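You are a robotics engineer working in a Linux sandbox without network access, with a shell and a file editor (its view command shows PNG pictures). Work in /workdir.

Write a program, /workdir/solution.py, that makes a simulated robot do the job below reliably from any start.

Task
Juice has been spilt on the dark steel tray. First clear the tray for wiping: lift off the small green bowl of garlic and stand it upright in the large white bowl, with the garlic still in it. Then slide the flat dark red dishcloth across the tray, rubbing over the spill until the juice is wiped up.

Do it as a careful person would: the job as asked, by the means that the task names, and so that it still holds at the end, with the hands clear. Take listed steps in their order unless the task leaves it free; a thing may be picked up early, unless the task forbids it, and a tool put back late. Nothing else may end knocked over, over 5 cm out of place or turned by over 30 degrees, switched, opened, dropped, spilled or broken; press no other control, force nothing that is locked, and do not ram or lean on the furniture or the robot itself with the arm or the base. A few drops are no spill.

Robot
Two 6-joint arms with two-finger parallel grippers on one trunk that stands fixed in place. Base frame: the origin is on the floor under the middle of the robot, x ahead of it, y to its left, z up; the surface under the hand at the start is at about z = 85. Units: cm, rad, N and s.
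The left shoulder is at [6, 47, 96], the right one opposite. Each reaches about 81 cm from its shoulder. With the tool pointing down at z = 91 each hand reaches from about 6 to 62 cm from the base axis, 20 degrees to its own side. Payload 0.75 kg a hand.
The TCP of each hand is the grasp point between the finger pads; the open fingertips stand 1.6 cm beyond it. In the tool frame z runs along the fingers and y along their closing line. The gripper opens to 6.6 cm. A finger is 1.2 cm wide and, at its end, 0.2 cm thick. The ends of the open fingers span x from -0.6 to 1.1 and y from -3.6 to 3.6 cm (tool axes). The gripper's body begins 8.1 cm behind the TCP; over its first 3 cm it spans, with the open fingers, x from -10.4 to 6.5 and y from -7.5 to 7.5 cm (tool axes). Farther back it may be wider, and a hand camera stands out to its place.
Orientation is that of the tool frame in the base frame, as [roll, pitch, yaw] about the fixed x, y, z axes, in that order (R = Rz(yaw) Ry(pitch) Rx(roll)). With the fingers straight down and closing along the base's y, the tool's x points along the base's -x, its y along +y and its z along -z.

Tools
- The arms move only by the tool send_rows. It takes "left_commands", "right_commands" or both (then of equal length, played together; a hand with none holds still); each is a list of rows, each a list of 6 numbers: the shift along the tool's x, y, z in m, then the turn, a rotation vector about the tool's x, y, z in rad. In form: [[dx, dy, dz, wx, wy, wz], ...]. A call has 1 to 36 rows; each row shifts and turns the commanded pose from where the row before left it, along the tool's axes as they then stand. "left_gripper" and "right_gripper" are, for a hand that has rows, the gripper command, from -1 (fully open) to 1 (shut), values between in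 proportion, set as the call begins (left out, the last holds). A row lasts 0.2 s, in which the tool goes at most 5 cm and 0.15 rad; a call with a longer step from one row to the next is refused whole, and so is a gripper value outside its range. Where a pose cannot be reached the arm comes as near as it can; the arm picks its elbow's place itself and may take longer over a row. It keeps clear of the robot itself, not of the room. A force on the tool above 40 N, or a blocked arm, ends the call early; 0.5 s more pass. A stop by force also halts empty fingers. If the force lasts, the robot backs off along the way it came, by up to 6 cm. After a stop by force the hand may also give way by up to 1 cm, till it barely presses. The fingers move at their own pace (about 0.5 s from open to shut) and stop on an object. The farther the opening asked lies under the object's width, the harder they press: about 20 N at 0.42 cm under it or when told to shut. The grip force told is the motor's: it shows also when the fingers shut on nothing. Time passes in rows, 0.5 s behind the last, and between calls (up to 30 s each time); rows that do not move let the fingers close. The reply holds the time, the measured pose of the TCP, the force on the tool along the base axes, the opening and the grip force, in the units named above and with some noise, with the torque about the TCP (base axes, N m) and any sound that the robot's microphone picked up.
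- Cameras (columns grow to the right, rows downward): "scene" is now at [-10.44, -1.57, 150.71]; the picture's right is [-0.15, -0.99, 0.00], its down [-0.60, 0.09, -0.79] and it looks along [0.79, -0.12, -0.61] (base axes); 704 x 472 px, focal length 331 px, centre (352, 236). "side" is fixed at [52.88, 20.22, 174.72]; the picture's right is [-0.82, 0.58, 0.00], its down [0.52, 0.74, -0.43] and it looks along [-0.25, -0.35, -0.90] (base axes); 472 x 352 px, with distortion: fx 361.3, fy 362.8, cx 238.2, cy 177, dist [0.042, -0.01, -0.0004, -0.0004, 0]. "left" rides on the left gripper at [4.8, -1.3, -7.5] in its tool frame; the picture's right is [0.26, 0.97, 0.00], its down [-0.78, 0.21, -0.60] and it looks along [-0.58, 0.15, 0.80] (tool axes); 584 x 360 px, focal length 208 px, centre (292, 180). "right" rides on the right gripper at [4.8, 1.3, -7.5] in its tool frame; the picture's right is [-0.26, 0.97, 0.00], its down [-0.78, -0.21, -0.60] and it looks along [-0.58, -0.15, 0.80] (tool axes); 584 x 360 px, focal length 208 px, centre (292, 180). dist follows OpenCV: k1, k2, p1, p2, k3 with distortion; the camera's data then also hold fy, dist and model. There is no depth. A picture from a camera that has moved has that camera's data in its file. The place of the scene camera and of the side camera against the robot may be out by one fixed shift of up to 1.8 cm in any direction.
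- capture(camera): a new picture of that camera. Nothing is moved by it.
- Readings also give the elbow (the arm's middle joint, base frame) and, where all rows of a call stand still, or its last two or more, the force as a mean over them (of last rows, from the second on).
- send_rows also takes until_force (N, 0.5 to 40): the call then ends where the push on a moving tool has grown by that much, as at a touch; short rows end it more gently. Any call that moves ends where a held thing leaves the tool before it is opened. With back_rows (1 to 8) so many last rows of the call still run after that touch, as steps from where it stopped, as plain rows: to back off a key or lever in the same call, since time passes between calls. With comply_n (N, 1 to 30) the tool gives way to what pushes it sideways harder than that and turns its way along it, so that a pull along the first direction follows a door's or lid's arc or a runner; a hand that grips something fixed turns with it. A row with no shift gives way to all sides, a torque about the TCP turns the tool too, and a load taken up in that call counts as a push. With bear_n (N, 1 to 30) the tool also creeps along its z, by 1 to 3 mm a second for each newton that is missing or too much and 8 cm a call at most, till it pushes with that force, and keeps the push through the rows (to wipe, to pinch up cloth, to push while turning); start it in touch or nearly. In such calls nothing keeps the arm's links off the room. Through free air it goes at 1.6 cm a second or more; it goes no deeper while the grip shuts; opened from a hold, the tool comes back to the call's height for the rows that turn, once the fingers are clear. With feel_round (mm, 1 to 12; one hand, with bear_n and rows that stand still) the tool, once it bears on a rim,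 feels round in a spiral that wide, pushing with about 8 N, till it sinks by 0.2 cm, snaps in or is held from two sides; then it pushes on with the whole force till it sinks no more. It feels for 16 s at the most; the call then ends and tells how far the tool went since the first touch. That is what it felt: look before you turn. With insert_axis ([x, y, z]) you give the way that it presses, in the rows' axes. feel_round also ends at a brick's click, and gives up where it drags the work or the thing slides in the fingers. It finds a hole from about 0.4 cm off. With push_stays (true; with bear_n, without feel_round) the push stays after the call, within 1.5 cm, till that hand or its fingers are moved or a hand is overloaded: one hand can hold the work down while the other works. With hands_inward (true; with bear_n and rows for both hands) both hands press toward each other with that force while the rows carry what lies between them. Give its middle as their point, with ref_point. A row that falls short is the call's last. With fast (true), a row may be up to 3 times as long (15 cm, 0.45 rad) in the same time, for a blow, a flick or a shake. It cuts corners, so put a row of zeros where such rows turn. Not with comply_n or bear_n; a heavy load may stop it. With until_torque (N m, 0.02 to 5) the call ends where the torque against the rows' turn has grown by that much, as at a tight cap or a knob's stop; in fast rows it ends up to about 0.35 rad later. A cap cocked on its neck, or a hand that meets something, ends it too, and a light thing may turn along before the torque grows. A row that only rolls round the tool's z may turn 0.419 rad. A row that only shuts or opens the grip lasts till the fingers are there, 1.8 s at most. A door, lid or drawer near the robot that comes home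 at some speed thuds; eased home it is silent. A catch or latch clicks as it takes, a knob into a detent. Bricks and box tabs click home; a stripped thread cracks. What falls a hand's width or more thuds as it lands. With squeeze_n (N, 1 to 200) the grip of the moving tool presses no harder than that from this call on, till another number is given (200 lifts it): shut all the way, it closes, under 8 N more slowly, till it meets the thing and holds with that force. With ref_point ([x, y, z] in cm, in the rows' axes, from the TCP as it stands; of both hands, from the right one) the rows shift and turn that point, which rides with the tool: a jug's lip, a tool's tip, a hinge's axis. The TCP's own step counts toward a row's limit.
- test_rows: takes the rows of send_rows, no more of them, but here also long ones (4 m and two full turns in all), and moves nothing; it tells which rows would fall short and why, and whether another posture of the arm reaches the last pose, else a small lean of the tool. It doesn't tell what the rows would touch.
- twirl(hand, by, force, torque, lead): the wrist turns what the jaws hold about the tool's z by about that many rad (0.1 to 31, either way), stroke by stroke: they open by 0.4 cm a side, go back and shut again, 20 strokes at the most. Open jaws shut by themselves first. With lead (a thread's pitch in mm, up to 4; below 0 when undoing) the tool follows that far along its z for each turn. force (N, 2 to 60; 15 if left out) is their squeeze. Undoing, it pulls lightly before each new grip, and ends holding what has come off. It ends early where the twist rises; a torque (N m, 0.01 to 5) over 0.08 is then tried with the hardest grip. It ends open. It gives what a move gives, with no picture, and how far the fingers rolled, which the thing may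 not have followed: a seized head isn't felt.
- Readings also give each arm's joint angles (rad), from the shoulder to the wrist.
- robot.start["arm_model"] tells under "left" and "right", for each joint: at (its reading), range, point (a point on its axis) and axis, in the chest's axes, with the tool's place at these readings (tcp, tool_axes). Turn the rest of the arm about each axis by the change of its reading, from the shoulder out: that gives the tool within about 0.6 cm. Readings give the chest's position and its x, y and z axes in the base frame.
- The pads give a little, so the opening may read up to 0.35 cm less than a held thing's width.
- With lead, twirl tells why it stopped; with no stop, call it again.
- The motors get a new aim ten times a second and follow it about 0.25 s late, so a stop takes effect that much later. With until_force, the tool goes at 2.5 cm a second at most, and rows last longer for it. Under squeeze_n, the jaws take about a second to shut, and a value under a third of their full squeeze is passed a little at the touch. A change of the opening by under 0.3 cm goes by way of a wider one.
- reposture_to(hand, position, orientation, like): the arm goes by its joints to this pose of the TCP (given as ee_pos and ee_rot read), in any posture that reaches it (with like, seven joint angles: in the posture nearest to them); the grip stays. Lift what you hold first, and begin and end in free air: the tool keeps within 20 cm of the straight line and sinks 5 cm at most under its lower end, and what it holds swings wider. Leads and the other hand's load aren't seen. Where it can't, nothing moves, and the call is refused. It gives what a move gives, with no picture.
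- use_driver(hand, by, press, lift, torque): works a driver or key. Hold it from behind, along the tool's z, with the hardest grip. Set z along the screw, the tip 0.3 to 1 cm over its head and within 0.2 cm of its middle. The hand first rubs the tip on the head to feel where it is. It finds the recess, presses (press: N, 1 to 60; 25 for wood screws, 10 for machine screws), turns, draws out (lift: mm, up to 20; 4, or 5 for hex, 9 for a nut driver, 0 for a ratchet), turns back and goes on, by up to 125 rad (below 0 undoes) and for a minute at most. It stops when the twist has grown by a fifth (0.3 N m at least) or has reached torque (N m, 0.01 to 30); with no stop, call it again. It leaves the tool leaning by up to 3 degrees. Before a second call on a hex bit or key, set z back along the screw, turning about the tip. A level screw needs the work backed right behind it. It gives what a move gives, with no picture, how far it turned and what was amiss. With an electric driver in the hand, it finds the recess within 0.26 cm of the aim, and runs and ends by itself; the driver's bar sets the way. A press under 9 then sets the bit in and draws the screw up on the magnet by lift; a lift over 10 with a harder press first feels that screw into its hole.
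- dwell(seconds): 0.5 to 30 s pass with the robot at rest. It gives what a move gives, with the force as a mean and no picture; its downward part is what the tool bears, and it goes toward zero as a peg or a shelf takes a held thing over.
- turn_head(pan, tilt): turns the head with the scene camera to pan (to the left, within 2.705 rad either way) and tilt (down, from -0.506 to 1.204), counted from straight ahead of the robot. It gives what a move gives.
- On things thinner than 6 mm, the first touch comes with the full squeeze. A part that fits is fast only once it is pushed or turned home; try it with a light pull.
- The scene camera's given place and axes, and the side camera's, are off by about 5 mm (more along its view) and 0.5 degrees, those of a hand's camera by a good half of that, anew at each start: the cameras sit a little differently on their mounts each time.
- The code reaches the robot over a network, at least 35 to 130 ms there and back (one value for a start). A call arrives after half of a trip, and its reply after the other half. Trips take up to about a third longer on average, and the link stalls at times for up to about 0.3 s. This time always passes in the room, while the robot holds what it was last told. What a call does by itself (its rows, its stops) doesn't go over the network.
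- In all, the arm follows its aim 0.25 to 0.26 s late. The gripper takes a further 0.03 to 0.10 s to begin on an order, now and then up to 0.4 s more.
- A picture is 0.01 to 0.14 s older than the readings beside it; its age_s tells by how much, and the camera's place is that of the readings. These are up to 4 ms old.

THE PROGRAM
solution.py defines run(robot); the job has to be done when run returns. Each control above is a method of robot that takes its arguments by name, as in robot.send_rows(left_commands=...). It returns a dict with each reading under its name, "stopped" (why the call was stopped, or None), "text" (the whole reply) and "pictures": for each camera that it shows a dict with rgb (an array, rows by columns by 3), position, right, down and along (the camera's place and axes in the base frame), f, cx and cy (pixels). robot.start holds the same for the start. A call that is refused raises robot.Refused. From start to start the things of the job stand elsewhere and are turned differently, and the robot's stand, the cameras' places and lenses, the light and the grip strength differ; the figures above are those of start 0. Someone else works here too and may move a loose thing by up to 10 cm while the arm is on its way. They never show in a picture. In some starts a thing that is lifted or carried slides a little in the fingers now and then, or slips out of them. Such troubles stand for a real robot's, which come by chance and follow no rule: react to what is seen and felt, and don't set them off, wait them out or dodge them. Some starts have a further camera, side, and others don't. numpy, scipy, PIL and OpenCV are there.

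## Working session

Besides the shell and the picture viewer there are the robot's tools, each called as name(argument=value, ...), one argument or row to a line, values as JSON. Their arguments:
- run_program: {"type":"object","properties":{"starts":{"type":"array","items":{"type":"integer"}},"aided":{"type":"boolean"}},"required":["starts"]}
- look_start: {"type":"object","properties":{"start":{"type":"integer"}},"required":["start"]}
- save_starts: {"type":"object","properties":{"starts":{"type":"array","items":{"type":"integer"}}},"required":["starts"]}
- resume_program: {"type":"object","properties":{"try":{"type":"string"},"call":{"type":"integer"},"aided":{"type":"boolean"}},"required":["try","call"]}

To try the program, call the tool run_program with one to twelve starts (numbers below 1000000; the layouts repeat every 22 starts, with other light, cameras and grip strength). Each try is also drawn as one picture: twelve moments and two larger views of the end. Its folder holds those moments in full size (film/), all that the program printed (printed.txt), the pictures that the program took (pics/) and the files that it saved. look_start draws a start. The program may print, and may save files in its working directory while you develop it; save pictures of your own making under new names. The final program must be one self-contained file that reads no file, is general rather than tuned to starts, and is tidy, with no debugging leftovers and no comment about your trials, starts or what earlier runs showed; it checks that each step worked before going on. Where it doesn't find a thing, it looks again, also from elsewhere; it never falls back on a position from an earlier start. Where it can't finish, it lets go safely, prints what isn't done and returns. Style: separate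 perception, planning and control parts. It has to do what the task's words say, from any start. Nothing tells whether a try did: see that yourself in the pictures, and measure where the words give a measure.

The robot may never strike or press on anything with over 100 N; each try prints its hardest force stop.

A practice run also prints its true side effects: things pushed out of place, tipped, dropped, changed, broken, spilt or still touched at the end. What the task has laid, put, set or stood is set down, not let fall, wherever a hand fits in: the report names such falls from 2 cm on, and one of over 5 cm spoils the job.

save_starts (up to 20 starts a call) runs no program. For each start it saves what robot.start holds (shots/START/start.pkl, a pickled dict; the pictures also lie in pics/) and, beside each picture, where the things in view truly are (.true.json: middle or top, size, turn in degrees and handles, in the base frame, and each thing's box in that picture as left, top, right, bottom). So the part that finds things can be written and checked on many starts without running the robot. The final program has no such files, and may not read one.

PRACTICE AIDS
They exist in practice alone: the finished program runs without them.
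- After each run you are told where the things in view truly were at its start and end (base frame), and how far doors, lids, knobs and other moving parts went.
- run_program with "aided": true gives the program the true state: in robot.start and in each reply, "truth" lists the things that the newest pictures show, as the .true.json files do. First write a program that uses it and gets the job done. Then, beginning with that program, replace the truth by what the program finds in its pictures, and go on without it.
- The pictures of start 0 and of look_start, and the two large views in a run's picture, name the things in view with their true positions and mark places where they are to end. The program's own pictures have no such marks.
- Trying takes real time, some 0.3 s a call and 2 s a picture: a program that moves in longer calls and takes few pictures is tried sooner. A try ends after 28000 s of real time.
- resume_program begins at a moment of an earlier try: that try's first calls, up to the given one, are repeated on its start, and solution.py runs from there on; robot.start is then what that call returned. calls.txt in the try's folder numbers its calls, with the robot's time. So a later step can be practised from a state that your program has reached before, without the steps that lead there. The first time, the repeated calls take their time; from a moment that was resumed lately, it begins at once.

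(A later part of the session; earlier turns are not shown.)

View /workdir/viz/a.png

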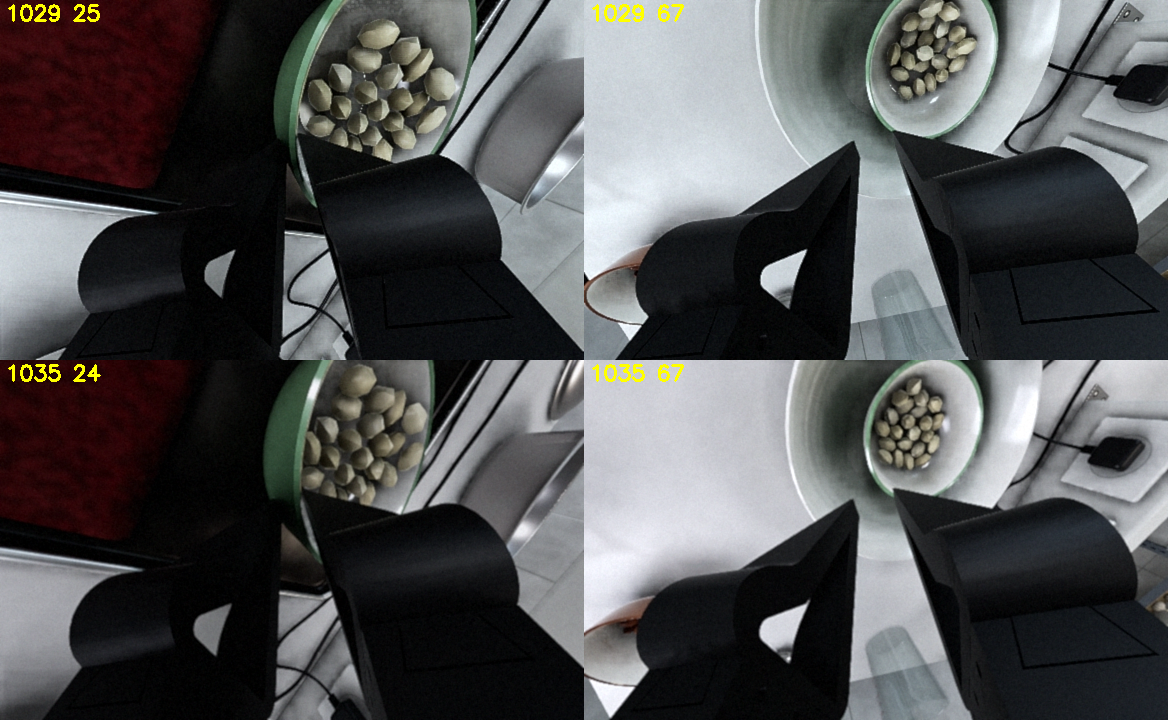

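run_program(
  starts=[1036,1037,1038,1039,1040,1041,1042,1043,1044,1045,1046,1047],
)

```text
start 1036: the program ran to its end; ended at 156 s after 80 calls; force stops 0; side effects: none; picture: runs/039_start1036/film.png
truly, at the start (base frame, cm): green bowl middle [56.5, 5.1, 88.0], turned -90.0 degrees; mince bowl top [28.4, -28.3, 85.7], turned 98.0 degrees; dark red dishcloth middle [41.7, 1.8, 86.0], its own corners [[35.6, 8.3, 85.7], [35.5, -4.2, 85.7], [36.0, -4.5, 86.3], [35.9, 8.0, 86.3]], 52% lying open; crescent key middle [31.8, 72.4, 117.3], slid to -0.0 (shut 0.0, open 0.3); round middle key middle [33.1, 73.1, 117.3], slid to -0.0 (shut 0.0, open 0.3); pulse key middle [34.4, 73.8, 117.3], slid to -0.0 (shut 0.0, open 0.3); teal chopper motor middle [31.2, 72.1, 108.3], turned -152.0 degrees; teal chopper lid middle [33.1, 73.1, 99.2], turned -66.0 degrees; large white bowl middle [28.4, -28.3, 89.3], turned 98.0 degrees; steel chopper bowl middle [33.1, 73.1, 91.6], turned -66.0 degrees; white chopper spindle middle [33.1, 73.1, 93.1], turned -90.0 degrees; cooker less key middle [35.3, 42.8, 91.0], slid to -0.0 (shut 0.0, open 0.2); cooker more key middle [35.3, 39.7, 91.0], slid to -0.0 (shut 0.0, open 0.2); brown bowl middle [29.5, -50.5, 87.6], turned -90.0 degrees; steel stock pot middle [55.5, 47.4, 100.5], turned -90.0 degrees; cooker power key middle [35.3, 36.4, 91.0], slid to -0.0 (shut 0.0, open 0.2)
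truly, at the end (base frame, cm): green bowl middle [29.1, -27.3, 88.3], turned -92.0 degrees; mince bowl top [28.4, -28.3, 85.7], turned 98.0 degrees; dark red dishcloth middle [42.6, 3.4, 85.9], its own corners [[36.6, 9.9, 85.7], [36.3, -2.5, 85.7], [36.8, -2.8, 86.3], [36.9, 9.6, 86.3]], 53% lying open; cooker more key middle [35.3, 39.7, 91.0], slid to -0.0 (shut 0.0, open 0.2); cooker power key middle [35.3, 36.4, 91.0], slid to -0.0 (shut 0.0, open 0.2); cooker less key middle [35.3, 42.8, 91.0], slid to -0.0 (shut 0.0, open 0.2); large white bowl middle [28.4, -28.3, 89.3], turned 98.0 degrees; brown bowl middle [29.5, -50.5, 87.6], turned -90.0 degrees; teal chopper motor middle [31.2, 72.1, 108.3], turned -152.0 degrees; steel stock pot middle [55.5, 47.4, 100.5], turned -90.0 degrees; teal chopper lid middle [33.1, 73.1, 99.2], turned -66.0 degrees; soup spoon middle [36.0, -62.0, 85.9], turned -2.0 degrees; black induction cooker middle [50.7, 47.3, 88.0], turned -90.0 degrees; steel chopper bowl middle [33.1, 73.1, 91.6], turned -66.0 degrees; white chopper spindle middle [33.1, 73.1, 93.1], turned -90.0 degrees; chopper cord middle [57.8, 22.8, 95.5]
truly, parts that move: crescent key slides from 0 (shut) to 3 (open) mm: -0 at the start, -0 to -0 on the way, -0 at the end; round middle key slides from 0 (shut) to 3 (open) mm: -0 at the start, -0 to -0 on the way, -0 at the end; pulse key slides from 0 (shut) to 3 (open) mm: -0 at the start, -0 to -0 on the way, -0 at the end; cooker less key slides from 0 (shut) to 2 (open) mm: -0 at the start, -0 to -0 on the way, -0 at the end; cooker more key slides from 0 (shut) to 2 (open) mm: -0 at the start, -0 to -0 on the way, -0 at the end; cooker power key slides from 0 (shut) to 2 (open) mm: -0 at the start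, -0 to -0 on the way, -0 at the end; top right drawer unit drawer slides from 0 (shut) to 495 (open) mm: 0 at the start, 0 to 0 on the way, 0 at the end; left middle cupboard door turns from 0 (shut) to 108 (open) degrees: 0 at the start, 0 to 0 on the way, 0 at the end
The green bowl stands in the white one and the tray is wiped.

start 1037: the program ran to its end; ended at 159 s after 80 calls; force stops 0; side effects: none; picture: runs/039_start1037/film.png
truly, at the start (base frame, cm): green bowl middle [56.5, 0.1, 88.0], turned -90.0 degrees; mince bowl top [49.3, -30.3, 85.7], turned -80.0 degrees; dark red dishcloth middle [41.7, -3.2, 86.0], its own corners [[35.6, 3.3, 85.7], [35.5, -9.2, 85.7], [36.0, -9.5, 86.3], [35.9, 3.0, 86.3]], 52% lying open; cooker power key middle [35.3, 31.4, 91.0], slid to -0.0 (shut 0.0, open 0.2); large white bowl middle [49.3, -30.3, 89.3], turned -80.0 degrees; cooker more key middle [35.3, 34.7, 91.0], slid to -0.0 (shut 0.0, open 0.2); cooker less key middle [35.3, 37.8, 91.0], slid to -0.0 (shut 0.0, open 0.2); dark steel tray middle [50.5, 8.1, 85.8], turned -90.0 degrees; chopper cord middle [57.8, 17.8, 95.5]; steel stock pot middle [55.5, 42.4, 100.5], turned -90.0 degrees; black induction cooker middle [50.7, 42.3, 88.0], turned -90.0 degrees; brown bowl middle [29.5, -55.5, 87.6], turned -90.0 degrees
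truly, at the end (base frame, cm): green bowl middle [50.0, -29.8, 88.3], turned -117.0 degrees; mince bowl top [49.3, -30.3, 85.7], turned -80.0 degrees; dark red dishcloth middle [42.9, -1.7, 85.9], its own corners [[36.9, 4.7, 85.7], [36.7, -7.7, 85.7], [37.3, -8.0, 86.3], [37.2, 4.5, 86.3]], 54% lying open; cooker less key middle [35.3, 37.8, 91.0], slid to -0.0 (shut 0.0, open 0.2); cooker more key middle [35.3, 34.7, 91.0], slid to -0.0 (shut 0.0, open 0.2); cooker power key middle [35.3, 31.4, 91.0], slid to -0.0 (shut 0.0, open 0.2); teal chopper motor middle [31.2, 67.1, 108.3], turned -152.0 degrees; brown bowl middle [29.5, -55.5, 87.6], turned -90.0 degrees; teal chopper lid middle [33.1, 68.1, 99.2], turned -66.0 degrees; steel stock pot middle [55.5, 42.4, 100.5], turned -90.0 degrees; steel chopper bowl middle [33.1, 68.1, 91.6], turned -66.0 degrees; white chopper spindle middle [33.1, 68.1, 93.1], turned -90.0 degrees; large white bowl middle [49.3, -30.3, 89.3], turned -80.0 degrees; black induction cooker middle [50.7, 42.3, 88.0], turned -90.0 degrees; soup spoon middle [36.0, -67.0, 85.9], turned -2.0 degrees
truly, parts that move: cooker power key slides from 0 (shut) to 2 (open) mm: -0 at the start, -0 to -0 on the way, -0 at the end; cooker more key slides from 0 (shut) to 2 (open) mm: -0 at the start, -0 to -0 on the way, -0 at the end; cooker less key slides from 0 (shut) to 2 (open) mm: -0 at the start, -0 to -0 on the way, -0 at the end; top right drawer unit drawer slides from 0 (shut) to 495 (open) mm: 0 at the start, 0 to 0 on the way, 0 at the end
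The green bowl stands in the white one and the tray is wiped.

start 1038: the program ran to its end; ended at 188 s after 106 calls; force stops 0; side effects: none; picture: runs/039_start1038/film.png
truly, at the start (base frame, cm): green bowl middle [56.5, 5.1, 88.0], turned -90.0 degrees; mince bowl top [47.5, -29.7, 85.7], turned -102.0 degrees; dark red dishcloth middle [41.7, 1.8, 86.0], its own corners [[35.6, 8.2, 85.7], [35.5, -4.2, 85.7], [36.0, -4.5, 86.3], [35.9, 8.0, 86.3]], 52% lying open; crescent key middle [31.8, 72.4, 117.3], slid to -0.0 (shut 0.0, open 0.3); pulse key middle [34.4, 73.8, 117.3], slid to -0.0 (shut 0.0, open 0.3); teal chopper motor middle [31.2, 72.1, 108.3], turned -152.0 degrees; teal chopper lid middle [33.1, 73.1, 99.2], turned -66.0 degrees; steel chopper bowl middle [33.1, 73.1, 91.6], turned -66.0 degrees; white chopper spindle middle [33.1, 73.1, 93.1], turned -90.0 degrees; large white bowl middle [47.5, -29.7, 89.3], turned -102.0 degrees; cooker less key middle [35.3, 42.8, 91.0], slid to -0.0 (shut 0.0, open 0.2); cooker more key middle [35.3, 39.7, 91.0], slid to -0.0 (shut 0.0, open 0.2); steel stock pot middle [55.5, 47.4, 100.5], turned -90.0 degrees; cooker power key middle [35.3, 36.4, 91.0], slid to -0.0 (shut 0.0, open 0.2); black induction cooker middle [50.7, 47.3, 88.0], turned -90.0 degrees; dark steel tray middle [50.5, 13.1, 85.8], turned -90.0 degrees
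truly, at the end (base frame, cm): green bowl middle [48.3, -28.1, 88.3], turned -113.0 degrees; mince bowl top [47.5, -29.7, 85.7], turned -102.0 degrees; dark red dishcloth middle [42.6, 3.3, 85.9], its own corners [[36.6, 9.8, 85.7], [36.3, -2.7, 85.7], [36.9, -3.0, 86.3], [36.9, 9.4, 86.3]], 54% lying open; cooker more key middle [35.3, 39.7, 91.0], slid to -0.0 (shut 0.0, open 0.2); cooker less key middle [35.3, 42.8, 91.0], slid to -0.0 (shut 0.0, open 0.2); cooker power key middle [35.3, 36.4, 91.0], slid to -0.0 (shut 0.0, open 0.2); brown bowl middle [29.5, -50.5, 87.6], turned -90.0 degrees; teal chopper motor middle [31.2, 72.1, 108.3], turned -152.0 degrees; pulse key middle [34.4, 73.8, 117.3], slid to -0.0 (shut 0.0, open 0.3); large white bowl middle [47.5, -29.7, 89.3], turned -102.0 degrees; steel stock pot middle [55.5, 47.4, 100.5], turned -90.0 degrees; teal chopper lid middle [33.1, 73.1, 99.2], turned -66.0 degrees; soup spoon middle [36.0, -62.0, 85.9], turned -2.0 degrees; black induction cooker middle [50.7, 47.3, 88.0], turned -90.0 degrees; steel chopper bowl middle [33.1, 73.1, 91.6], turned -66.0 degrees; white chopper spindle middle [33.1, 73.1, 93.1], turned -90.0 degrees
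truly, parts that move: crescent key slides from 0 (shut) to 3 (open) mm: -0 at the start, -0 to -0 on the way, -0 at the end; pulse key slides from 0 (shut) to 3 (open) mm: -0 at the start, -0 to -0 on the way, -0 at the end; cooker less key slides from 0 (shut) to 2 (open) mm: -0 at the start, -0 to -0 on the way, -0 at the end; cooker more key slides from 0 (shut) to 2 (open) mm: -0 at the start, -0 to -0 on the way, -0 at the end; cooker power key slides from 0 (shut) to 2 (open) mm: -0 at the start, -0 to -0 on the way, -0 at the end; top right drawer unit drawer slides from 0 (shut) to 495 (open) mm: 0 at the start, 0 to 0 on the way, 0 at the end; left middle cupboard door turns from 0 (shut) to 108 (open) degrees: 0 at the start, 0 to 0 on the way, 0 at the end; top left drawer unit drawer slides from 0 (shut) to 495 (open) mm: 0 at the start, 0 to 0 on the way, 0 at the end
Looking afresh: the green bowl has slid in the fingers.
The green bowl stands in the white one and the tray is wiped.

start 1039: the program ran to its end; ended at 154 s after 80 calls; force stops 0; side effects: none; picture: runs/039_start1039/film.png
truly, at the start (base frame, cm): green bowl middle [56.5, 5.1, 88.0], turned -90.0 degrees; mince bowl top [46.1, -29.6, 85.7], turned -73.0 degrees; dark red dishcloth middle [41.7, 1.8, 86.0], its own corners [[35.6, 8.2, 85.7], [35.5, -4.2, 85.7], [36.0, -4.5, 86.3], [35.9, 8.0, 86.3]], 52% lying open; crescent key middle [31.8, 72.4, 117.3], slid to -0.0 (shut 0.0, open 0.3); pulse key middle [34.4, 73.8, 117.3], slid to -0.0 (shut 0.0, open 0.3); teal chopper motor middle [31.2, 72.1, 108.3], turned -152.0 degrees; teal chopper lid middle [33.1, 73.1, 99.2], turned -66.0 degrees; steel chopper bowl middle [33.1, 73.1, 91.6],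 turned -66.0 degrees; white chopper spindle middle [33.1, 73.1, 93.1], turned -90.0 degrees; cooker less key middle [35.3, 42.8, 91.0], slid to -0.0 (shut 0.0, open 0.2); large white bowl middle [46.1, -29.6, 89.3], turned -73.0 degrees; cooker more key middle [35.3, 39.7, 91.0], slid to -0.0 (shut 0.0, open 0.2); steel stock pot middle [55.5, 47.4, 100.5], turned -90.0 degrees; cooker power key middle [35.3, 36.4, 91.0], slid to -0.0 (shut 0.0, open 0.2); black induction cooker middle [50.7, 47.3, 88.0], turned -90.0 degrees; dark steel tray middle [50.5, 13.1, 85.8], turned -90.0 degrees
truly, at the end (base frame, cm): green bowl middle [47.0, -28.7, 88.3], turned -111.0 degrees; mince bowl top [46.1, -29.6, 85.7], turned -73.0 degrees; dark red dishcloth middle [42.7, 3.1, 85.9], its own corners [[36.6, 9.5, 85.7], [36.5, -3.0, 85.7], [37.1, -3.2, 86.3], [36.9, 9.3, 86.3]], 55% lying open; cooker more key middle [35.3, 39.7, 91.0], slid to -0.0 (shut 0.0, open 0.2); cooker power key middle [35.3, 36.4, 91.0], slid to -0.0 (shut 0.0, open 0.2); cooker less key middle [35.3, 42.8, 91.0], slid to -0.0 (shut 0.0, open 0.2); brown bowl middle [29.5, -50.5, 87.6], turned -90.0 degrees; teal chopper motor middle [31.2, 72.1, 108.3], turned -152.0 degrees; large white bowl middle [46.1, -29.6, 89.3], turned -73.0 degrees; steel stock pot middle [55.5, 47.4, 100.5], turned -90.0 degrees; teal chopper lid middle [33.1, 73.1, 99.2], turned -66.0 degrees; soup spoon middle [36.0, -62.0, 85.9], turned -2.0 degrees; black induction cooker middle [50.7, 47.3, 88.0], turned -90.0 degrees; steel chopper bowl middle [33.1, 73.1, 91.6], turned -66.0 degrees; white chopper spindle middle [33.1, 73.1, 93.1], turned -90.0 degrees
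truly, parts that move: crescent key slides from 0 (shut) to 3 (open) mm: -0 at the start, -0 to -0 on the way, -0 at the end; pulse key slides from 0 (shut) to 3 (open) mm: -0 at the start, -0 to -0 on the way, -0 at the end; cooker less key slides from 0 (shut) to 2 (open) mm: -0 at the start, -0 to -0 on the way, -0 at the end; cooker more key slides from 0 (shut) to 2 (open) mm: -0 at the start, -0 to -0 on the way, -0 at the end; cooker power key slides from 0 (shut) to 2 (open) mm: -0 at the start, -0 to -0 on the way, -0 at the end; top right drawer unit drawer slides from 0 (shut) to 495 (open) mm: 0 at the start, 0 to 0 on the way, 0 at the end; top left drawer unit drawer slides from 0 (shut) to 495 (open) mm: 0 at the start, 0 to 0 on the way, 0 at the end
The green bowl stands in the white one and the tray is wiped.

start 1040: the program ran to its end; ended at 156 s after 80 calls; force stops 0; side effects: none; picture: runs/039_start1040/film.png
truly, at the start (base frame, cm): green bowl middle [56.5, 5.1, 88.0], turned -90.0 degrees; mince bowl top [43.1, -26.7, 85.7], turned 172.0 degrees; dark red dishcloth middle [41.7, 1.8, 86.0], its own corners [[35.6, 8.2, 85.7], [35.5, -4.2, 85.7], [36.0, -4.5, 86.3], [35.9, 8.0, 86.3]], 52% lying open; cooker power key middle [35.3, 36.4, 91.0], slid to -0.0 (shut 0.0, open 0.2); dark steel tray middle [50.5, 13.1, 85.8], turned -90.0 degrees; large white bowl middle [43.1, -26.7, 89.3], turned 172.0 degrees; cooker more key middle [35.3, 39.7, 91.0], slid to -0.0 (shut 0.0, open 0.2); chopper cord middle [57.8, 22.8, 95.5]; cooker less key middle [35.3, 42.8, 91.0], slid to -0.0 (shut 0.0, open 0.2)
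truly, at the end (base frame, cm): green bowl middle [43.5, -25.7, 88.3], turned -96.0 degrees; mince bowl top [43.1, -26.7, 85.7], turned 172.0 degrees; dark red dishcloth middle [43.0, 5.0, 85.9], its own corners [[35.0, 8.7, 85.7], [39.4, -2.8, 85.7], [39.9, -2.8, 86.3], [35.4, 8.4, 86.3]], 54% lying open; cooker more key middle [35.3, 39.7, 91.0], slid to -0.0 (shut 0.0, open 0.2); cooker less key middle [35.3, 42.8, 91.0], slid to -0.0 (shut 0.0, open 0.2); cooker power key middle [35.3, 36.4, 91.0], slid to -0.0 (shut 0.0, open 0.2); brown bowl middle [29.5, -50.5, 87.6], turned -90.0 degrees; large white bowl middle [43.1, -26.7, 89.3], turned 172.0 degrees; steel stock pot middle [55.5, 47.4, 100.5], turned -90.0 degrees; teal chopper lid middle [33.1, 73.1, 99.2], turned -66.0 degrees; black induction cooker middle [50.7, 47.3, 88.0], turned -90.0 degrees; soup spoon middle [36.0, -62.0, 85.9], turned -2.0 degrees; steel chopper bowl middle [33.1, 73.1, 91.6], turned -66.0 degrees; chopper cord middle [57.8, 22.8, 95.5]
truly, parts that move: cooker power key slides from 0 (shut) to 2 (open) mm: -0 at the start, -0 to -0 on the way, -0 at the end; cooker more key slides from 0 (shut) to 2 (open) mm: -0 at the start, -0 to -0 on the way, -0 at the end; cooker less key slides from 0 (shut) to 2 (open) mm: -0 at the start, -0 to -0 on the way, -0 at the end; top right drawer unit drawer slides from 0 (shut) to 495 (open) mm: 0 at the start, 0 to 0 on the way, 0 at the end; left middle cupboard door turns from 0 (shut) to 108 (open) degrees: 0 at the start, 0 to 0 on the way, 0 at the end
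The green bowl stands in the white one and the tray is wiped.

start 1041: the program ran to its end; ended at 156 s after 80 calls; force stops 0; side effects: none; picture: runs/039_start1041/film.png
truly, at the start (base frame, cm): green bowl middle [56.5, 5.1, 88.0], turned -90.0 degrees; mince bowl top [36.3, -25.3, 85.7], turned 176.0 degrees; dark red dishcloth middle [41.7, 1.8, 86.0], its own corners [[35.6, 8.2, 85.7], [35.5, -4.2, 85.7], [36.0, -4.5, 86.3], [35.9, 8.0, 86.3]], 52% lying open; large white bowl middle [36.3, -25.3, 89.3], turned 176.0 degrees; cooker power key middle [35.3, 36.4, 91.0], slid to -0.0 (shut 0.0, open 0.2); cooker more key middle [35.3, 39.7, 91.0], slid to -0.0 (shut 0.0, open 0.2); dark steel tray middle [50.5, 13.1, 85.8], turned -90.0 degrees; chopper cord middle [57.8, 22.8, 95.5]; cooker less key middle [35.3, 42.8, 91.0], slid to -0.0 (shut 0.0, open 0.2); brown bowl middle [29.5, -50.5, 87.6], turned -90.0 degrees
truly, at the end (base frame, cm): green bowl middle [36.3, -24.0, 88.3], turned -108.0 degrees; mince bowl top [36.3, -25.3, 85.7], turned 176.0 degrees; dark red dishcloth middle [43.1, 2.8, 85.9], its own corners [[37.2, 9.4, 85.7], [36.8, -3.1, 85.7], [37.3, -3.4, 86.3], [37.5, 9.0, 86.3]], 54% lying open; cooker more key middle [35.3, 39.7, 91.0], slid to -0.0 (shut 0.0, open 0.2); cooker less key middle [35.3, 42.8, 91.0], slid to -0.0 (shut 0.0, open 0.2); cooker power key middle [35.3, 36.4, 91.0], slid to -0.0 (shut 0.0, open 0.2); brown bowl middle [29.5, -50.5, 87.6], turned -90.0 degrees; large white bowl middle [36.3, -25.3, 89.3], turned 176.0 degrees; teal chopper motor middle [31.2, 72.1, 108.3], turned -152.0 degrees; steel stock pot middle [55.5, 47.4, 100.5], turned -90.0 degrees; teal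 chopper lid middle [33.1, 73.1, 99.2], turned -66.0 degrees; soup spoon middle [36.0, -62.0, 85.9], turned -2.0 degrees; black induction cooker middle [50.7, 47.3, 88.0], turned -90.0 degrees; steel chopper bowl middle [33.1, 73.1, 91.6], turned -66.0 degrees; white chopper spindle middle [33.1, 73.1, 93.1], turned -90.0 degrees; chopper cord middle [57.8, 22.8, 95.5]
truly, parts that move: cooker power key slides from 0 (shut) to 2 (open) mm: -0 at the start, -0 to -0 on the way, -0 at the end; cooker more key slides from 0 (shut) to 2 (open) mm: -0 at the start, -0 to -0 on the way, -0 at the end; cooker less key slides from 0 (shut) to 2 (open) mm: -0 at the start, -0 to -0 on the way, -0 at the end; top right drawer unit drawer slides from 0 (shut) to 495 (open) mm: 0 at the start, 0 to 0 on the way, 0 at the end; left middle cupboard door turns from 0 (shut) to 108 (open) degrees: 0 at the start, 0 to 0 on the way, 0 at the end; top left drawer unit drawer slides from 0 (shut) to 495 (open) mm: 0 at the start, 0 to 0 on the way, 0 at the end
The green bowl stands in the white one and the tray is wiped.

start 1042: the program ran to its end; ended at 188 s after 109 calls; force stops 0; side effects: none; picture: runs/039_start1042/film.png
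truly, at the start (base frame, cm): green bowl middle [61.5, 5.1, 88.0], turned -90.0 degrees; mince bowl top [47.8, -28.1, 85.7], turned 113.0 degrees; dark red dishcloth middle [46.7, 1.8, 86.0], its own corners [[40.6, 8.2, 85.7], [40.5, -4.2, 85.7], [41.0, -4.5, 86.3], [40.9, 8.0, 86.3]], 52% lying open; large white bowl middle [47.8, -28.1, 89.3], turned 113.0 degrees; cooker power key middle [40.3, 36.4, 91.0], slid to -0.0 (shut 0.0, open 0.2); cooker more key middle [40.3, 39.7, 91.0], slid to -0.0 (shut 0.0, open 0.2); dark steel tray middle [55.5, 13.1, 85.8], turned -90.0 degrees; cooker less key middle [40.3, 42.8, 91.0], slid to -0.0 (shut 0.0, open 0.2); chopper cord middle [62.8, 22.8, 95.5]; brown bowl middle [34.5, -50.5, 87.6], turned -90.0 degrees
truly, at the end (base frame, cm): green bowl middle [48.7, -27.7, 88.3], turned -97.0 degrees; mince bowl top [47.8, -28.1, 85.7], turned 113.0 degrees; dark red dishcloth middle [48.0, 2.7, 85.9], its own corners [[42.1, 9.3, 85.7], [41.7, -3.2, 85.7], [42.3, -3.5, 86.3], [42.4, 9.0, 86.3]], 54% lying open; cooker more key middle [40.3, 39.7, 91.0], slid to -0.0 (shut 0.0, open 0.2); cooker less key middle [40.3, 42.8, 91.0], slid to -0.0 (shut 0.0, open 0.2); cooker power key middle [40.3, 36.4, 91.0], slid to -0.0 (shut 0.0, open 0.2); brown bowl middle [34.5, -50.5, 87.6], turned -90.0 degrees; teal chopper motor middle [36.2, 72.1, 108.3], turned -152.0 degrees; large white bowl middle [47.8, -28.1, 89.3], turned 113.0 degrees; teal chopper lid middle [38.1, 73.1, 99.2], turned -66.0 degrees; soup spoon middle [41.0, -62.0, 85.9], turned -2.0 degrees; steel stock pot middle [60.5, 47.4, 100.5], turned -90.0 degrees; steel chopper bowl middle [38.1, 73.1, 91.6], turned -66.0 degrees; black induction cooker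 middle [55.7, 47.3, 88.0], turned -90.0 degrees
truly, parts that move: cooker power key slides from 0 (shut) to 2 (open) mm: -0 at the start, -0 to -0 on the way, -0 at the end; cooker more key slides from 0 (shut) to 2 (open) mm: -0 at the start, -0 to -0 on the way, -0 at the end; cooker less key slides from 0 (shut) to 2 (open) mm: -0 at the start, -0 to -0 on the way, -0 at the end; top right drawer unit drawer slides from 0 (shut) to 495 (open) mm: 0 at the start, 0 to 0 on the way, 0 at the end; second right drawer unit drawer slides from 0 (shut) to 495 (open) mm: 0 at the start, 0 to 0 on the way, 0 at the end
The green bowl stands in the white one and the tray is wiped.

start 1043: the program ran to its end; ended at 153 s after 80 calls; force stops 0; side effects: none; picture: runs/039_start1043/film.png
truly, at the start (base frame, cm): green bowl middle [56.5, 5.1, 88.0], turned -90.0 degrees; mince bowl top [46.5, -26.5, 85.7], turned -29.0 degrees; dark red dishcloth middle [41.7, 1.8, 86.0], its own corners [[35.6, 8.3, 85.7], [35.5, -4.2, 85.7], [36.0, -4.5, 86.3], [35.9, 8.0, 86.3]], 52% lying open; cooker power key middle [35.3, 36.4, 91.0], slid to -0.0 (shut 0.0, open 0.2); chopper cord middle [57.8, 22.8, 95.5]; cooker more key middle [35.3, 39.7, 91.0], slid to -0.0 (shut 0.0, open 0.2); dark steel tray middle [50.5, 13.1, 85.8], turned -90.0 degrees; large white bowl middle [46.5, -26.5, 89.3], turned -29.0 degrees; cooker less key middle [35.3, 42.8, 91.0], slid to -0.0 (shut 0.0, open 0.2); steel stock pot middle [55.5, 47.4, 100.5], turned -90.0 degrees; black induction cooker middle [50.7, 47.3, 88.0], turned -90.0 degrees; brown bowl middle [29.5, -50.5, 87.6], turned -90.0 degrees
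truly, at the end (base frame, cm): green bowl middle [47.4, -26.1, 88.3], turned -111.0 degrees; mince bowl top [46.5, -26.5, 85.7], turned -29.0 degrees; dark red dishcloth middle [42.8, 2.2, 85.9], its own corners [[36.9, 8.8, 85.7], [36.4, -3.6, 85.7], [37.0, -3.9, 86.3], [37.2, 8.5, 86.3]], 54% lying open; cooker more key middle [35.3, 39.7, 91.0], slid to -0.0 (shut 0.0, open 0.2); cooker less key middle [35.3, 42.8, 91.0], slid to -0.0 (shut 0.0, open 0.2); cooker power key middle [35.3, 36.4, 91.0], slid to -0.0 (shut 0.0, open 0.2); brown bowl middle [29.5, -50.5, 87.6], turned -90.0 degrees; steel stock pot middle [55.5, 47.4, 100.5], turned -90.0 degrees; teal chopper lid middle [33.1, 73.1, 99.2], turned -66.0 degrees; large white bowl middle [46.5, -26.5, 89.3], turned -29.0 degrees; black induction cooker middle [50.7, 47.3, 88.0], turned -90.0 degrees; soup spoon middle [36.0, -62.0, 85.9], turned -2.0 degrees; steel chopper bowl middle [33.1, 73.1, 91.6], turned -66.0 degrees; white chopper spindle middle [33.1, 73.1, 93.1], turned -90.0 degrees; chopper cord middle [57.8, 22.8, 95.5]
truly, parts that move: cooker power key slides from 0 (shut) to 2 (open) mm: -0 at the start, -0 to -0 on the way, -0 at the end; cooker more key slides from 0 (shut) to 2 (open) mm: -0 at the start, -0 to -0 on the way, -0 at the end; cooker less key slides from 0 (shut) to 2 (open) mm: -0 at the start, -0 to -0 on the way, -0 at the end; top right drawer unit drawer slides from 0 (shut) to 495 (open) mm: 0 at the start, 0 to 0 on the way, 0 at the end; left middle cupboard door turns from 0 (shut) to 108 (open) degrees: 0 at the start, 0 to 0 on the way, 0 at the end; top left drawer unit drawer slides from 0 (shut) to 495 (open) mm: 0 at the start, 0 to 0 on the way, 0 at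 the end
The green bowl stands in the white one and the tray is wiped.

start 1044: the program ran to its end; ended at 189 s after 109 calls; force stops 0; side effects: none; picture: runs/039_start1044/film.png
truly, at the start (base frame, cm): green bowl middle [56.5, 5.1, 88.0], turned -90.0 degrees; mince bowl top [49.3, -19.9, 85.7], turned -175.0 degrees; dark red dishcloth middle [41.7, 1.8, 86.0], its own corners [[35.6, 8.3, 85.7], [35.5, -4.2, 85.7], [36.0, -4.5, 86.3], [35.9, 8.0, 86.3]], 52% lying open; crescent key middle [31.8, 72.4, 117.3], slid to -0.0 (shut 0.0, open 0.3); round middle key middle [33.1, 73.1, 117.3], slid to -0.0 (shut 0.0, open 0.3); pulse key middle [34.4, 73.8, 117.3], slid to -0.0 (shut 0.0, open 0.3); teal chopper motor middle [31.2, 72.1, 108.3], turned -152.0 degrees; teal chopper lid middle [33.1, 73.1, 99.2], turned -66.0 degrees; steel chopper bowl middle [33.1, 73.1, 91.6], turned -66.0 degrees; white chopper spindle middle [33.1, 73.1, 93.1], turned -90.0 degrees; large white bowl middle [49.3, -19.9, 89.3], turned -175.0 degrees; cooker less key middle [35.3, 42.8, 91.0], slid to -0.0 (shut 0.0, open 0.2); cooker more key middle [35.3, 39.7, 91.0], slid to -0.0 (shut 0.0, open 0.2); steel stock pot middle [55.5, 47.4, 100.5], turned -90.0 degrees; cooker power key middle [35.3, 36.4, 91.0], slid to -0.0 (shut 0.0, open 0.2); dark steel tray middle [50.5, 13.1, 85.8], turned -90.0 degrees
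truly, at the end (base frame, cm): green bowl middle [50.6, -19.3, 88.3], turned -84.0 degrees; mince bowl top [49.3, -19.9, 85.7], turned -175.0 degrees; dark red dishcloth middle [43.2, 2.5, 85.9], its own corners [[37.2, 9.1, 85.7], [36.9, -3.4, 85.7], [37.4, -3.6, 86.3], [37.5, 8.8, 86.3]], 53% lying open; cooker more key middle [35.3, 39.7, 91.0], slid to -0.0 (shut 0.0, open 0.2); cooker less key middle [35.3, 42.8, 91.0], slid to -0.0 (shut 0.0, open 0.2); cooker power key middle [35.3, 36.4, 91.0], slid to -0.0 (shut 0.0, open 0.2); brown bowl middle [29.5, -50.5, 87.6], turned -90.0 degrees; teal chopper lid middle [33.1, 73.1, 99.2], turned -66.0 degrees; steel stock pot middle [55.5, 47.4, 100.5], turned -90.0 degrees; soup spoon middle [36.0, -62.0, 85.9], turned -2.0 degrees; black induction cooker middle [50.7, 47.3, 88.0], turned -90.0 degrees; steel chopper bowl middle [33.1, 73.1, 91.6], turned -66.0 degrees; white chopper spindle middle [33.1, 73.1, 93.1], turned -90.0 degrees; large white bowl middle [49.3, -19.9, 89.3], turned -175.0 degrees; chopper cord middle [57.8, 22.8, 95.5]
truly, parts that move: crescent key slides from 0 (shut) to 3 (open) mm: -0 at the start, -0 to -0 on the way, -0 at the end; round middle key slides from 0 (shut) to 3 (open) mm: -0 at the start, -0 to -0 on the way, -0 at the end; pulse key slides from 0 (shut) to 3 (open) mm: -0 at the start, -0 to -0 on the way, -0 at the end; cooker less key slides from 0 (shut) to 2 (open) mm: -0 at the start, -0 to -0 on the way, -0 at the end; cooker more key slides from 0 (shut) to 2 (open) mm: -0 at the start, -0 to -0 on the way, -0 at the end; cooker power key slides from 0 (shut) to 2 (open) mm: -0 at the start, -0 to -0 on the way, -0 at the end; top right drawer unit drawer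 slides from 0 (shut) to 495 (open) mm: 0 at the start, 0 to 0 on the way, 0 at the end; top left drawer unit drawer slides from 0 (shut) to 495 (open) mm: 0 at the start, 0 to 0 on the way, 0 at the end
The green bowl stands in the white one and the tray is wiped.

start 1045: the program ran to its end; ended at 194 s after 112 calls; force stops 0; side effects: none; picture: runs/039_start1045/film.png
truly, at the start (base frame, cm): green bowl middle [61.5, 5.1, 88.0], turned -90.0 degrees; mince bowl top [54.1, -26.6, 85.7], turned -156.0 degrees; dark red dishcloth middle [46.7, 1.8, 86.0], its own corners [[40.6, 8.3, 85.7], [40.5, -4.2, 85.7], [41.0, -4.5, 86.3], [40.9, 8.0, 86.3]], 52% lying open; cooker power key middle [40.3, 36.4, 91.0], slid to -0.0 (shut 0.0, open 0.2); cooker more key middle [40.3, 39.7, 91.0], slid to -0.0 (shut 0.0, open 0.2); dark steel tray middle [55.5, 13.1, 85.8], turned -90.0 degrees; large white bowl middle [54.1, -26.6, 89.3], turned -156.0 degrees; cooker less key middle [40.3, 42.8, 91.0], slid to -0.0 (shut 0.0, open 0.2); chopper cord middle [62.8, 22.8, 95.5]
truly, at the end (base frame, cm): green bowl middle [55.0, -26.4, 88.3], turned -118.0 degrees; mince bowl top [54.1, -26.6, 85.7], turned -156.0 degrees; dark red dishcloth middle [48.0, 2.3, 85.9], its own corners [[42.0, 8.8, 85.7], [41.8, -3.7, 85.7], [42.3, -3.9, 86.3], [42.3, 8.5, 86.3]], 53% lying open; cooker more key middle [40.3, 39.7, 91.0], slid to -0.0 (shut 0.0, open 0.2); cooker less key middle [40.3, 42.8, 91.0], slid to -0.0 (shut 0.0, open 0.2); cooker power key middle [40.3, 36.4, 91.0], slid to -0.0 (shut 0.0, open 0.2); brown bowl middle [34.5, -50.5, 87.6], turned -90.0 degrees; teal chopper motor middle [36.2, 72.1, 108.3], turned -152.0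 degrees; teal chopper lid middle [38.1, 73.1, 99.2], turned -66.0 degrees; steel stock pot middle [60.5, 47.4, 100.5], turned -90.0 degrees; soup spoon middle [41.0, -62.0, 85.9], turned -2.0 degrees; steel chopper bowl middle [38.1, 73.1, 91.6], turned -66.0 degrees; black induction cooker middle [55.7, 47.3, 88.0], turned -90.0 degrees; white chopper spindle middle [38.1, 73.1, 93.1], turned -90.0 degrees; large white bowl middle [54.1, -26.6, 89.3], turned -156.0 degrees
truly, parts that move: cooker power key slides from 0 (shut) to 2 (open) mm: -0 at the start, -0 to -0 on the way, -0 at the end; cooker more key slides from 0 (shut) to 2 (open) mm: -0 at the start, -0 to -0 on the way, -0 at the end; cooker less key slides from 0 (shut) to 2 (open) mm: -0 at the start, -0 to -0 on the way, -0 at the end; crescent key slides from 0 (shut) to 3 (open) mm: -0 at the start, -0 to -0 on the way, -0 at the end; round middle key slides from 0 (shut) to 3 (open) mm: -0 at the start, -0 to -0 on the way, -0 at the end; pulse key slides from 0 (shut) to 3 (open) mm: -0 at the start, -0 to -0 on the way, -0 at the end; top right drawer unit drawer slides from 0 (shut) to 495 (open) mm: 0 at the start, 0 to 0 on the way, 0 at the end; second right drawer unit drawer slides from 0 (shut) to 495 (open) mm: 0 at the start, 0 to 0 on the way, 0 at the end
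The green bowl stands in the white one and the tray is wiped.

start 1046: the program ran to its end; ended at 154 s after 80 calls; force stops 0; side effects: none; picture: runs/039_start1046/film.png
truly, at the start (base frame, cm): green bowl middle [56.5, 5.1, 88.0], turned -90.0 degrees; mince bowl top [45.7, -22.1, 85.7], turned -149.0 degrees; dark red dishcloth middle [41.7, 1.8, 86.0], its own corners [[35.6, 8.3, 85.7], [35.5, -4.2, 85.7], [36.0, -4.5, 86.3], [35.9, 8.0, 86.3]], 52% lying open; crescent key middle [31.8, 72.4, 117.3], slid to -0.0 (shut 0.0, open 0.3); round middle key middle [33.1, 73.1, 117.3], slid to -0.0 (shut 0.0, open 0.3); pulse key middle [34.4, 73.8, 117.3], slid to -0.0 (shut 0.0, open 0.3); teal chopper motor middle [31.2, 72.1, 108.3], turned -152.0 degrees; teal chopper lid middle [33.1, 73.1, 99.2], turned -66.0 degrees; large white bowl middle [45.7, -22.1, 89.3], turned -149.0 degrees; steel chopper bowl middle [33.1, 73.1, 91.6], turned -66.0 degrees; white chopper spindle middle [33.1, 73.1, 93.1], turned -90.0 degrees; cooker less key middle [35.3, 42.8, 91.0], slid to -0.0 (shut 0.0, open 0.2); cooker more key middle [35.3, 39.7, 91.0], slid to -0.0 (shut 0.0, open 0.2); steel stock pot middle [55.5, 47.4, 100.5], turned -90.0 degrees; brown bowl middle [29.5, -50.5, 87.6], turned -90.0 degrees; cooker power key middle [35.3, 36.4, 91.0], slid to -0.0 (shut 0.0, open 0.2)
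truly, at the end (base frame, cm): green bowl middle [47.3, -21.5, 88.3], turned -99.0 degrees; mince bowl top [45.7, -22.1, 85.7], turned -149.0 degrees; dark red dishcloth middle [42.5, 3.3, 85.9], its own corners [[36.5, 9.8, 85.7], [36.2, -2.7, 85.7], [36.7, -2.9, 86.3], [36.8, 9.5, 86.3]], 54% lying open; cooker more key middle [35.3, 39.7, 91.0], slid to -0.0 (shut 0.0, open 0.2); cooker power key middle [35.3, 36.4, 91.0], slid to -0.0 (shut 0.0, open 0.2); cooker less key middle [35.3, 42.8, 91.0], slid to -0.0 (shut 0.0, open 0.2); brown bowl middle [29.5, -50.5, 87.6], turned -90.0 degrees; crescent key middle [31.8, 72.4, 117.3], slid to -0.0 (shut 0.0, open 0.3); round middle key middle [33.1, 73.1, 117.3], slid to -0.0 (shut 0.0, open 0.3); teal chopper motor middle [31.2, 72.1, 108.3], turned -152.0 degrees; pulse key middle [34.4, 73.8, 117.3], slid to -0.0 (shut 0.0, open 0.3); steel stock pot middle [55.5, 47.4, 100.5], turned -90.0 degrees; teal chopper lid middle [33.1, 73.1, 99.2], turned -66.0 degrees; large white bowl middle [45.7, -22.1, 89.3], turned -149.0 degrees; soup spoon middle [36.0, -62.0, 85.9], turned -2.0 degrees; black induction cooker middle [50.7, 47.3, 88.0], turned -90.0 degrees
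truly, parts that move: crescent key slides from 0 (shut) to 3 (open) mm: -0 at the start, -0 to -0 on the way, -0 at the end; round middle key slides from 0 (shut) to 3 (open) mm: -0 at the start, -0 to -0 on the way, -0 at the end; pulse key slides from 0 (shut) to 3 (open) mm: -0 at the start, -0 to -0 on the way, -0 at the end; cooker less key slides from 0 (shut) to 2 (open) mm: -0 at the start, -0 to -0 on the way, -0 at the end; cooker more key slides from 0 (shut) to 2 (open) mm: -0 at the start, -0 to -0 on the way, -0 at the end; cooker power key slides from 0 (shut) to 2 (open) mm: -0 at the start, -0 to -0 on the way, -0 at the end; top right drawer unit drawer slides from 0 (shut) to 495 (open) mm: 0 at the start, 0 to 0 on the way, 0 at the end; left middle cupboard door turns from 0 (shut) to 108 (open) degrees: 0 at the start, 0 to 0 on the way, 0 at the end
The green bowl stands in the white one and the tray is wiped.

start 1047: the program ran to its end; ended at 163 s after 80 calls; force stops 0; side effects: none; picture: runs/039_start1047/film.png
truly, at the start (base frame, cm): green bowl middle [56.5, 5.1, 88.0], turned -90.0 degrees; mince bowl top [35.0, -21.8, 85.7], turned 88.0 degrees; dark red dishcloth middle [41.7, 1.8, 86.0], its own corners [[35.6, 8.2, 85.7], [35.5, -4.2, 85.7], [36.0, -4.5, 86.3], [35.9, 8.0, 86.3]], 52% lying open; large white bowl middle [35.0, -21.8, 89.3], turned 88.0 degrees; cooker power key middle [35.3, 36.4, 91.0], slid to -0.0 (shut 0.0, open 0.2); chopper cord middle [57.8, 22.8, 95.5]; dark steel tray middle [50.5, 13.1, 85.8], turned -90.0 degrees; cooker more key middle [35.3, 39.7, 91.0], slid to -0.0 (shut 0.0, open 0.2); cooker less key middle [35.3, 42.8, 91.0], slid to -0.0 (shut 0.0, open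 0.2); steel stock pot middle [55.5, 47.4, 100.5], turned -90.0 degrees; black induction cooker middle [50.7, 47.3, 88.0], turned -90.0 degrees
truly, at the end (base frame, cm): green bowl middle [36.3, -20.5, 88.3], turned -76.0 degrees; mince bowl top [35.0, -21.8, 85.7], turned 88.0 degrees; dark red dishcloth middle [43.1, 3.5, 85.9], its own corners [[37.0, 10.0, 85.7], [36.8, -2.5, 85.7], [37.4, -2.7, 86.3], [37.2, 9.6, 86.3]], 52% lying open; cooker more key middle [35.3, 39.7, 91.0], slid to -0.0 (shut 0.0, open 0.2); cooker less key middle [35.3, 42.8, 91.0], slid to -0.0 (shut 0.0, open 0.2); cooker power key middle [35.3, 36.4, 91.0], slid to -0.0 (shut 0.0, open 0.2); brown bowl middle [29.5, -50.5, 87.6], turned -90.0 degrees; large white bowl middle [35.0, -21.8, 89.3], turned 88.0 degrees; teal chopper lid middle [33.1, 73.1, 99.2], turned -66.0 degrees; steel stock pot middle [55.5, 47.4, 100.5], turned -90.0 degrees; soup spoon middle [36.0, -62.0, 85.9], turned -2.0 degrees; black induction cooker middle [50.7, 47.3, 88.0], turned -90.0 degrees; steel chopper bowl middle [33.1, 73.1, 91.6], turned -66.0 degrees; chopper cord middle [57.8, 22.8, 95.5]
truly, parts that move: cooker power key slides from 0 (shut) to 2 (open) mm: -0 at the start, -0 to -0 on the way, -0 at the end; cooker more key slides from 0 (shut) to 2 (open) mm: -0 at the start, -0 to -0 on the way, -0 at the end; cooker less key slides from 0 (shut) to 2 (open) mm: -0 at the start, -0 to -0 on the way, -0 at the end; top right drawer unit drawer slides from 0 (shut) to 495 (open) mm: 0 at the start, 0 to 0 on the way, 0 at the end
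The green bowl stands in the white one and the tray is wiped.
```

```bash
cd /workdir && cat dev/ends.py; ls runs/039_start1036/film; python3 dev/ends.py 039
```

```text
"""end state of runs from the side camera (or scene): python3 dev/ends.py RUNPREFIX"""
import sys;sys.path.insert(0,'/workdir/dev')
from u import *
ims=[]
ds=[d for a in sys.argv[1:] for d in sorted(glob.glob(f'/workdir/runs/{a}*'),key=lambda d:int(d.split('start')[-1]))]
for d in ds:
    fs=[f for f in sorted(glob.glob(d+'/pics/*_side.png')) if '000_' not in f] or sorted(glob.glob(d+'/pics/*_scene.png'))
    im=gam(ortho(load(fs[-1]),86,17,75,-44,35,0.22),0.7).copy()
    cv2.putText(im,d.split('/')[-1],(5,255),0,0.5,(255,0,255),1);ims.append(im)
grid(ims,4,'/workdir/viz/a.png')
00_0s.png
01_13s.png
02_24s.png
03_35s.png
04_46s.png
05_54s.png
06_78s.png
07_94s.png
08_107s.png
09_131s.png
10_146s.png
11_156s.png
```

View /workdir/viz/a.png

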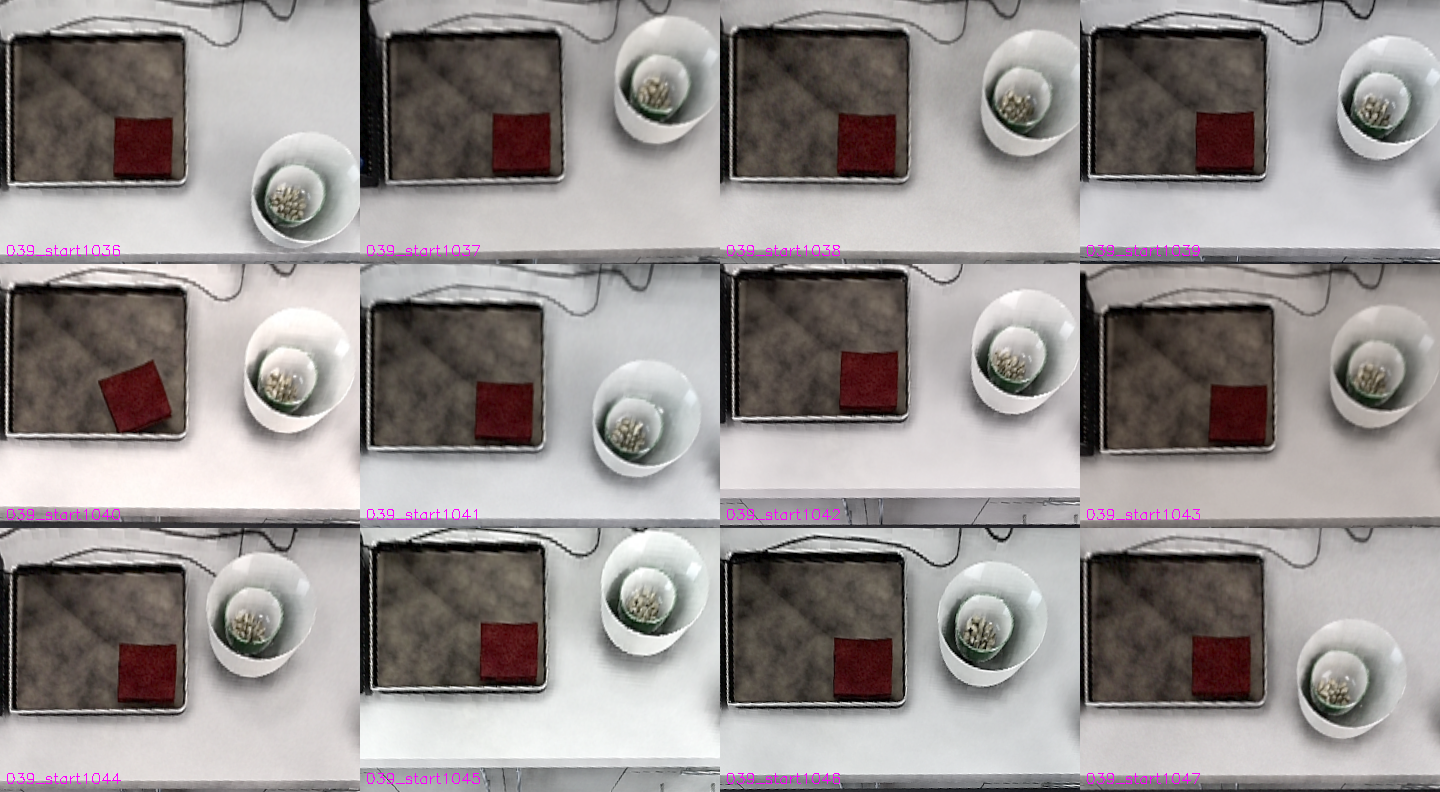

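```bash
cd /workdir && python3 - <<'E'
import cv2,numpy as np,glob
ims=[]
for s in range(1036,1048):
    f=sorted(glob.glob(f"runs/039_start{s}/pics/*_right.png"))[-1]
    im=cv2.imread(f)[0:300,110:530].copy(); cv2.putText(im,f"{s} {f.split('/')[-1][:3]}",(5,290),0,0.7,(0,255,255),2); ims.append(im)
cv2.imwrite("viz/b.png",np.vstack([np.hstack(ims[i:i+4]) for i in (0,4,8)]))
E
ls runs/039_start1040/pics | grep png | tr '\n' ' '
```

```text
000_left.png 000_right.png 000_scene.png 000_side.png 005_scene.png 007_right.png 008_right.png 009_scene.png 011_right.png 013_right.png 024_right.png 026_right.png 027_scene.png 029_right.png 030_scene.png 032_right.png 034_right.png 041_scene.png 043_right.png 045_scene.png 047_left.png 048_scene.png 050_left.png 054_left.png 056_left.png 066_left.png 071_scene.png 073_left.png 074_scene.png 076_left.png 080_left.png 082_left.png 092_left.png 097_scene.png 
```

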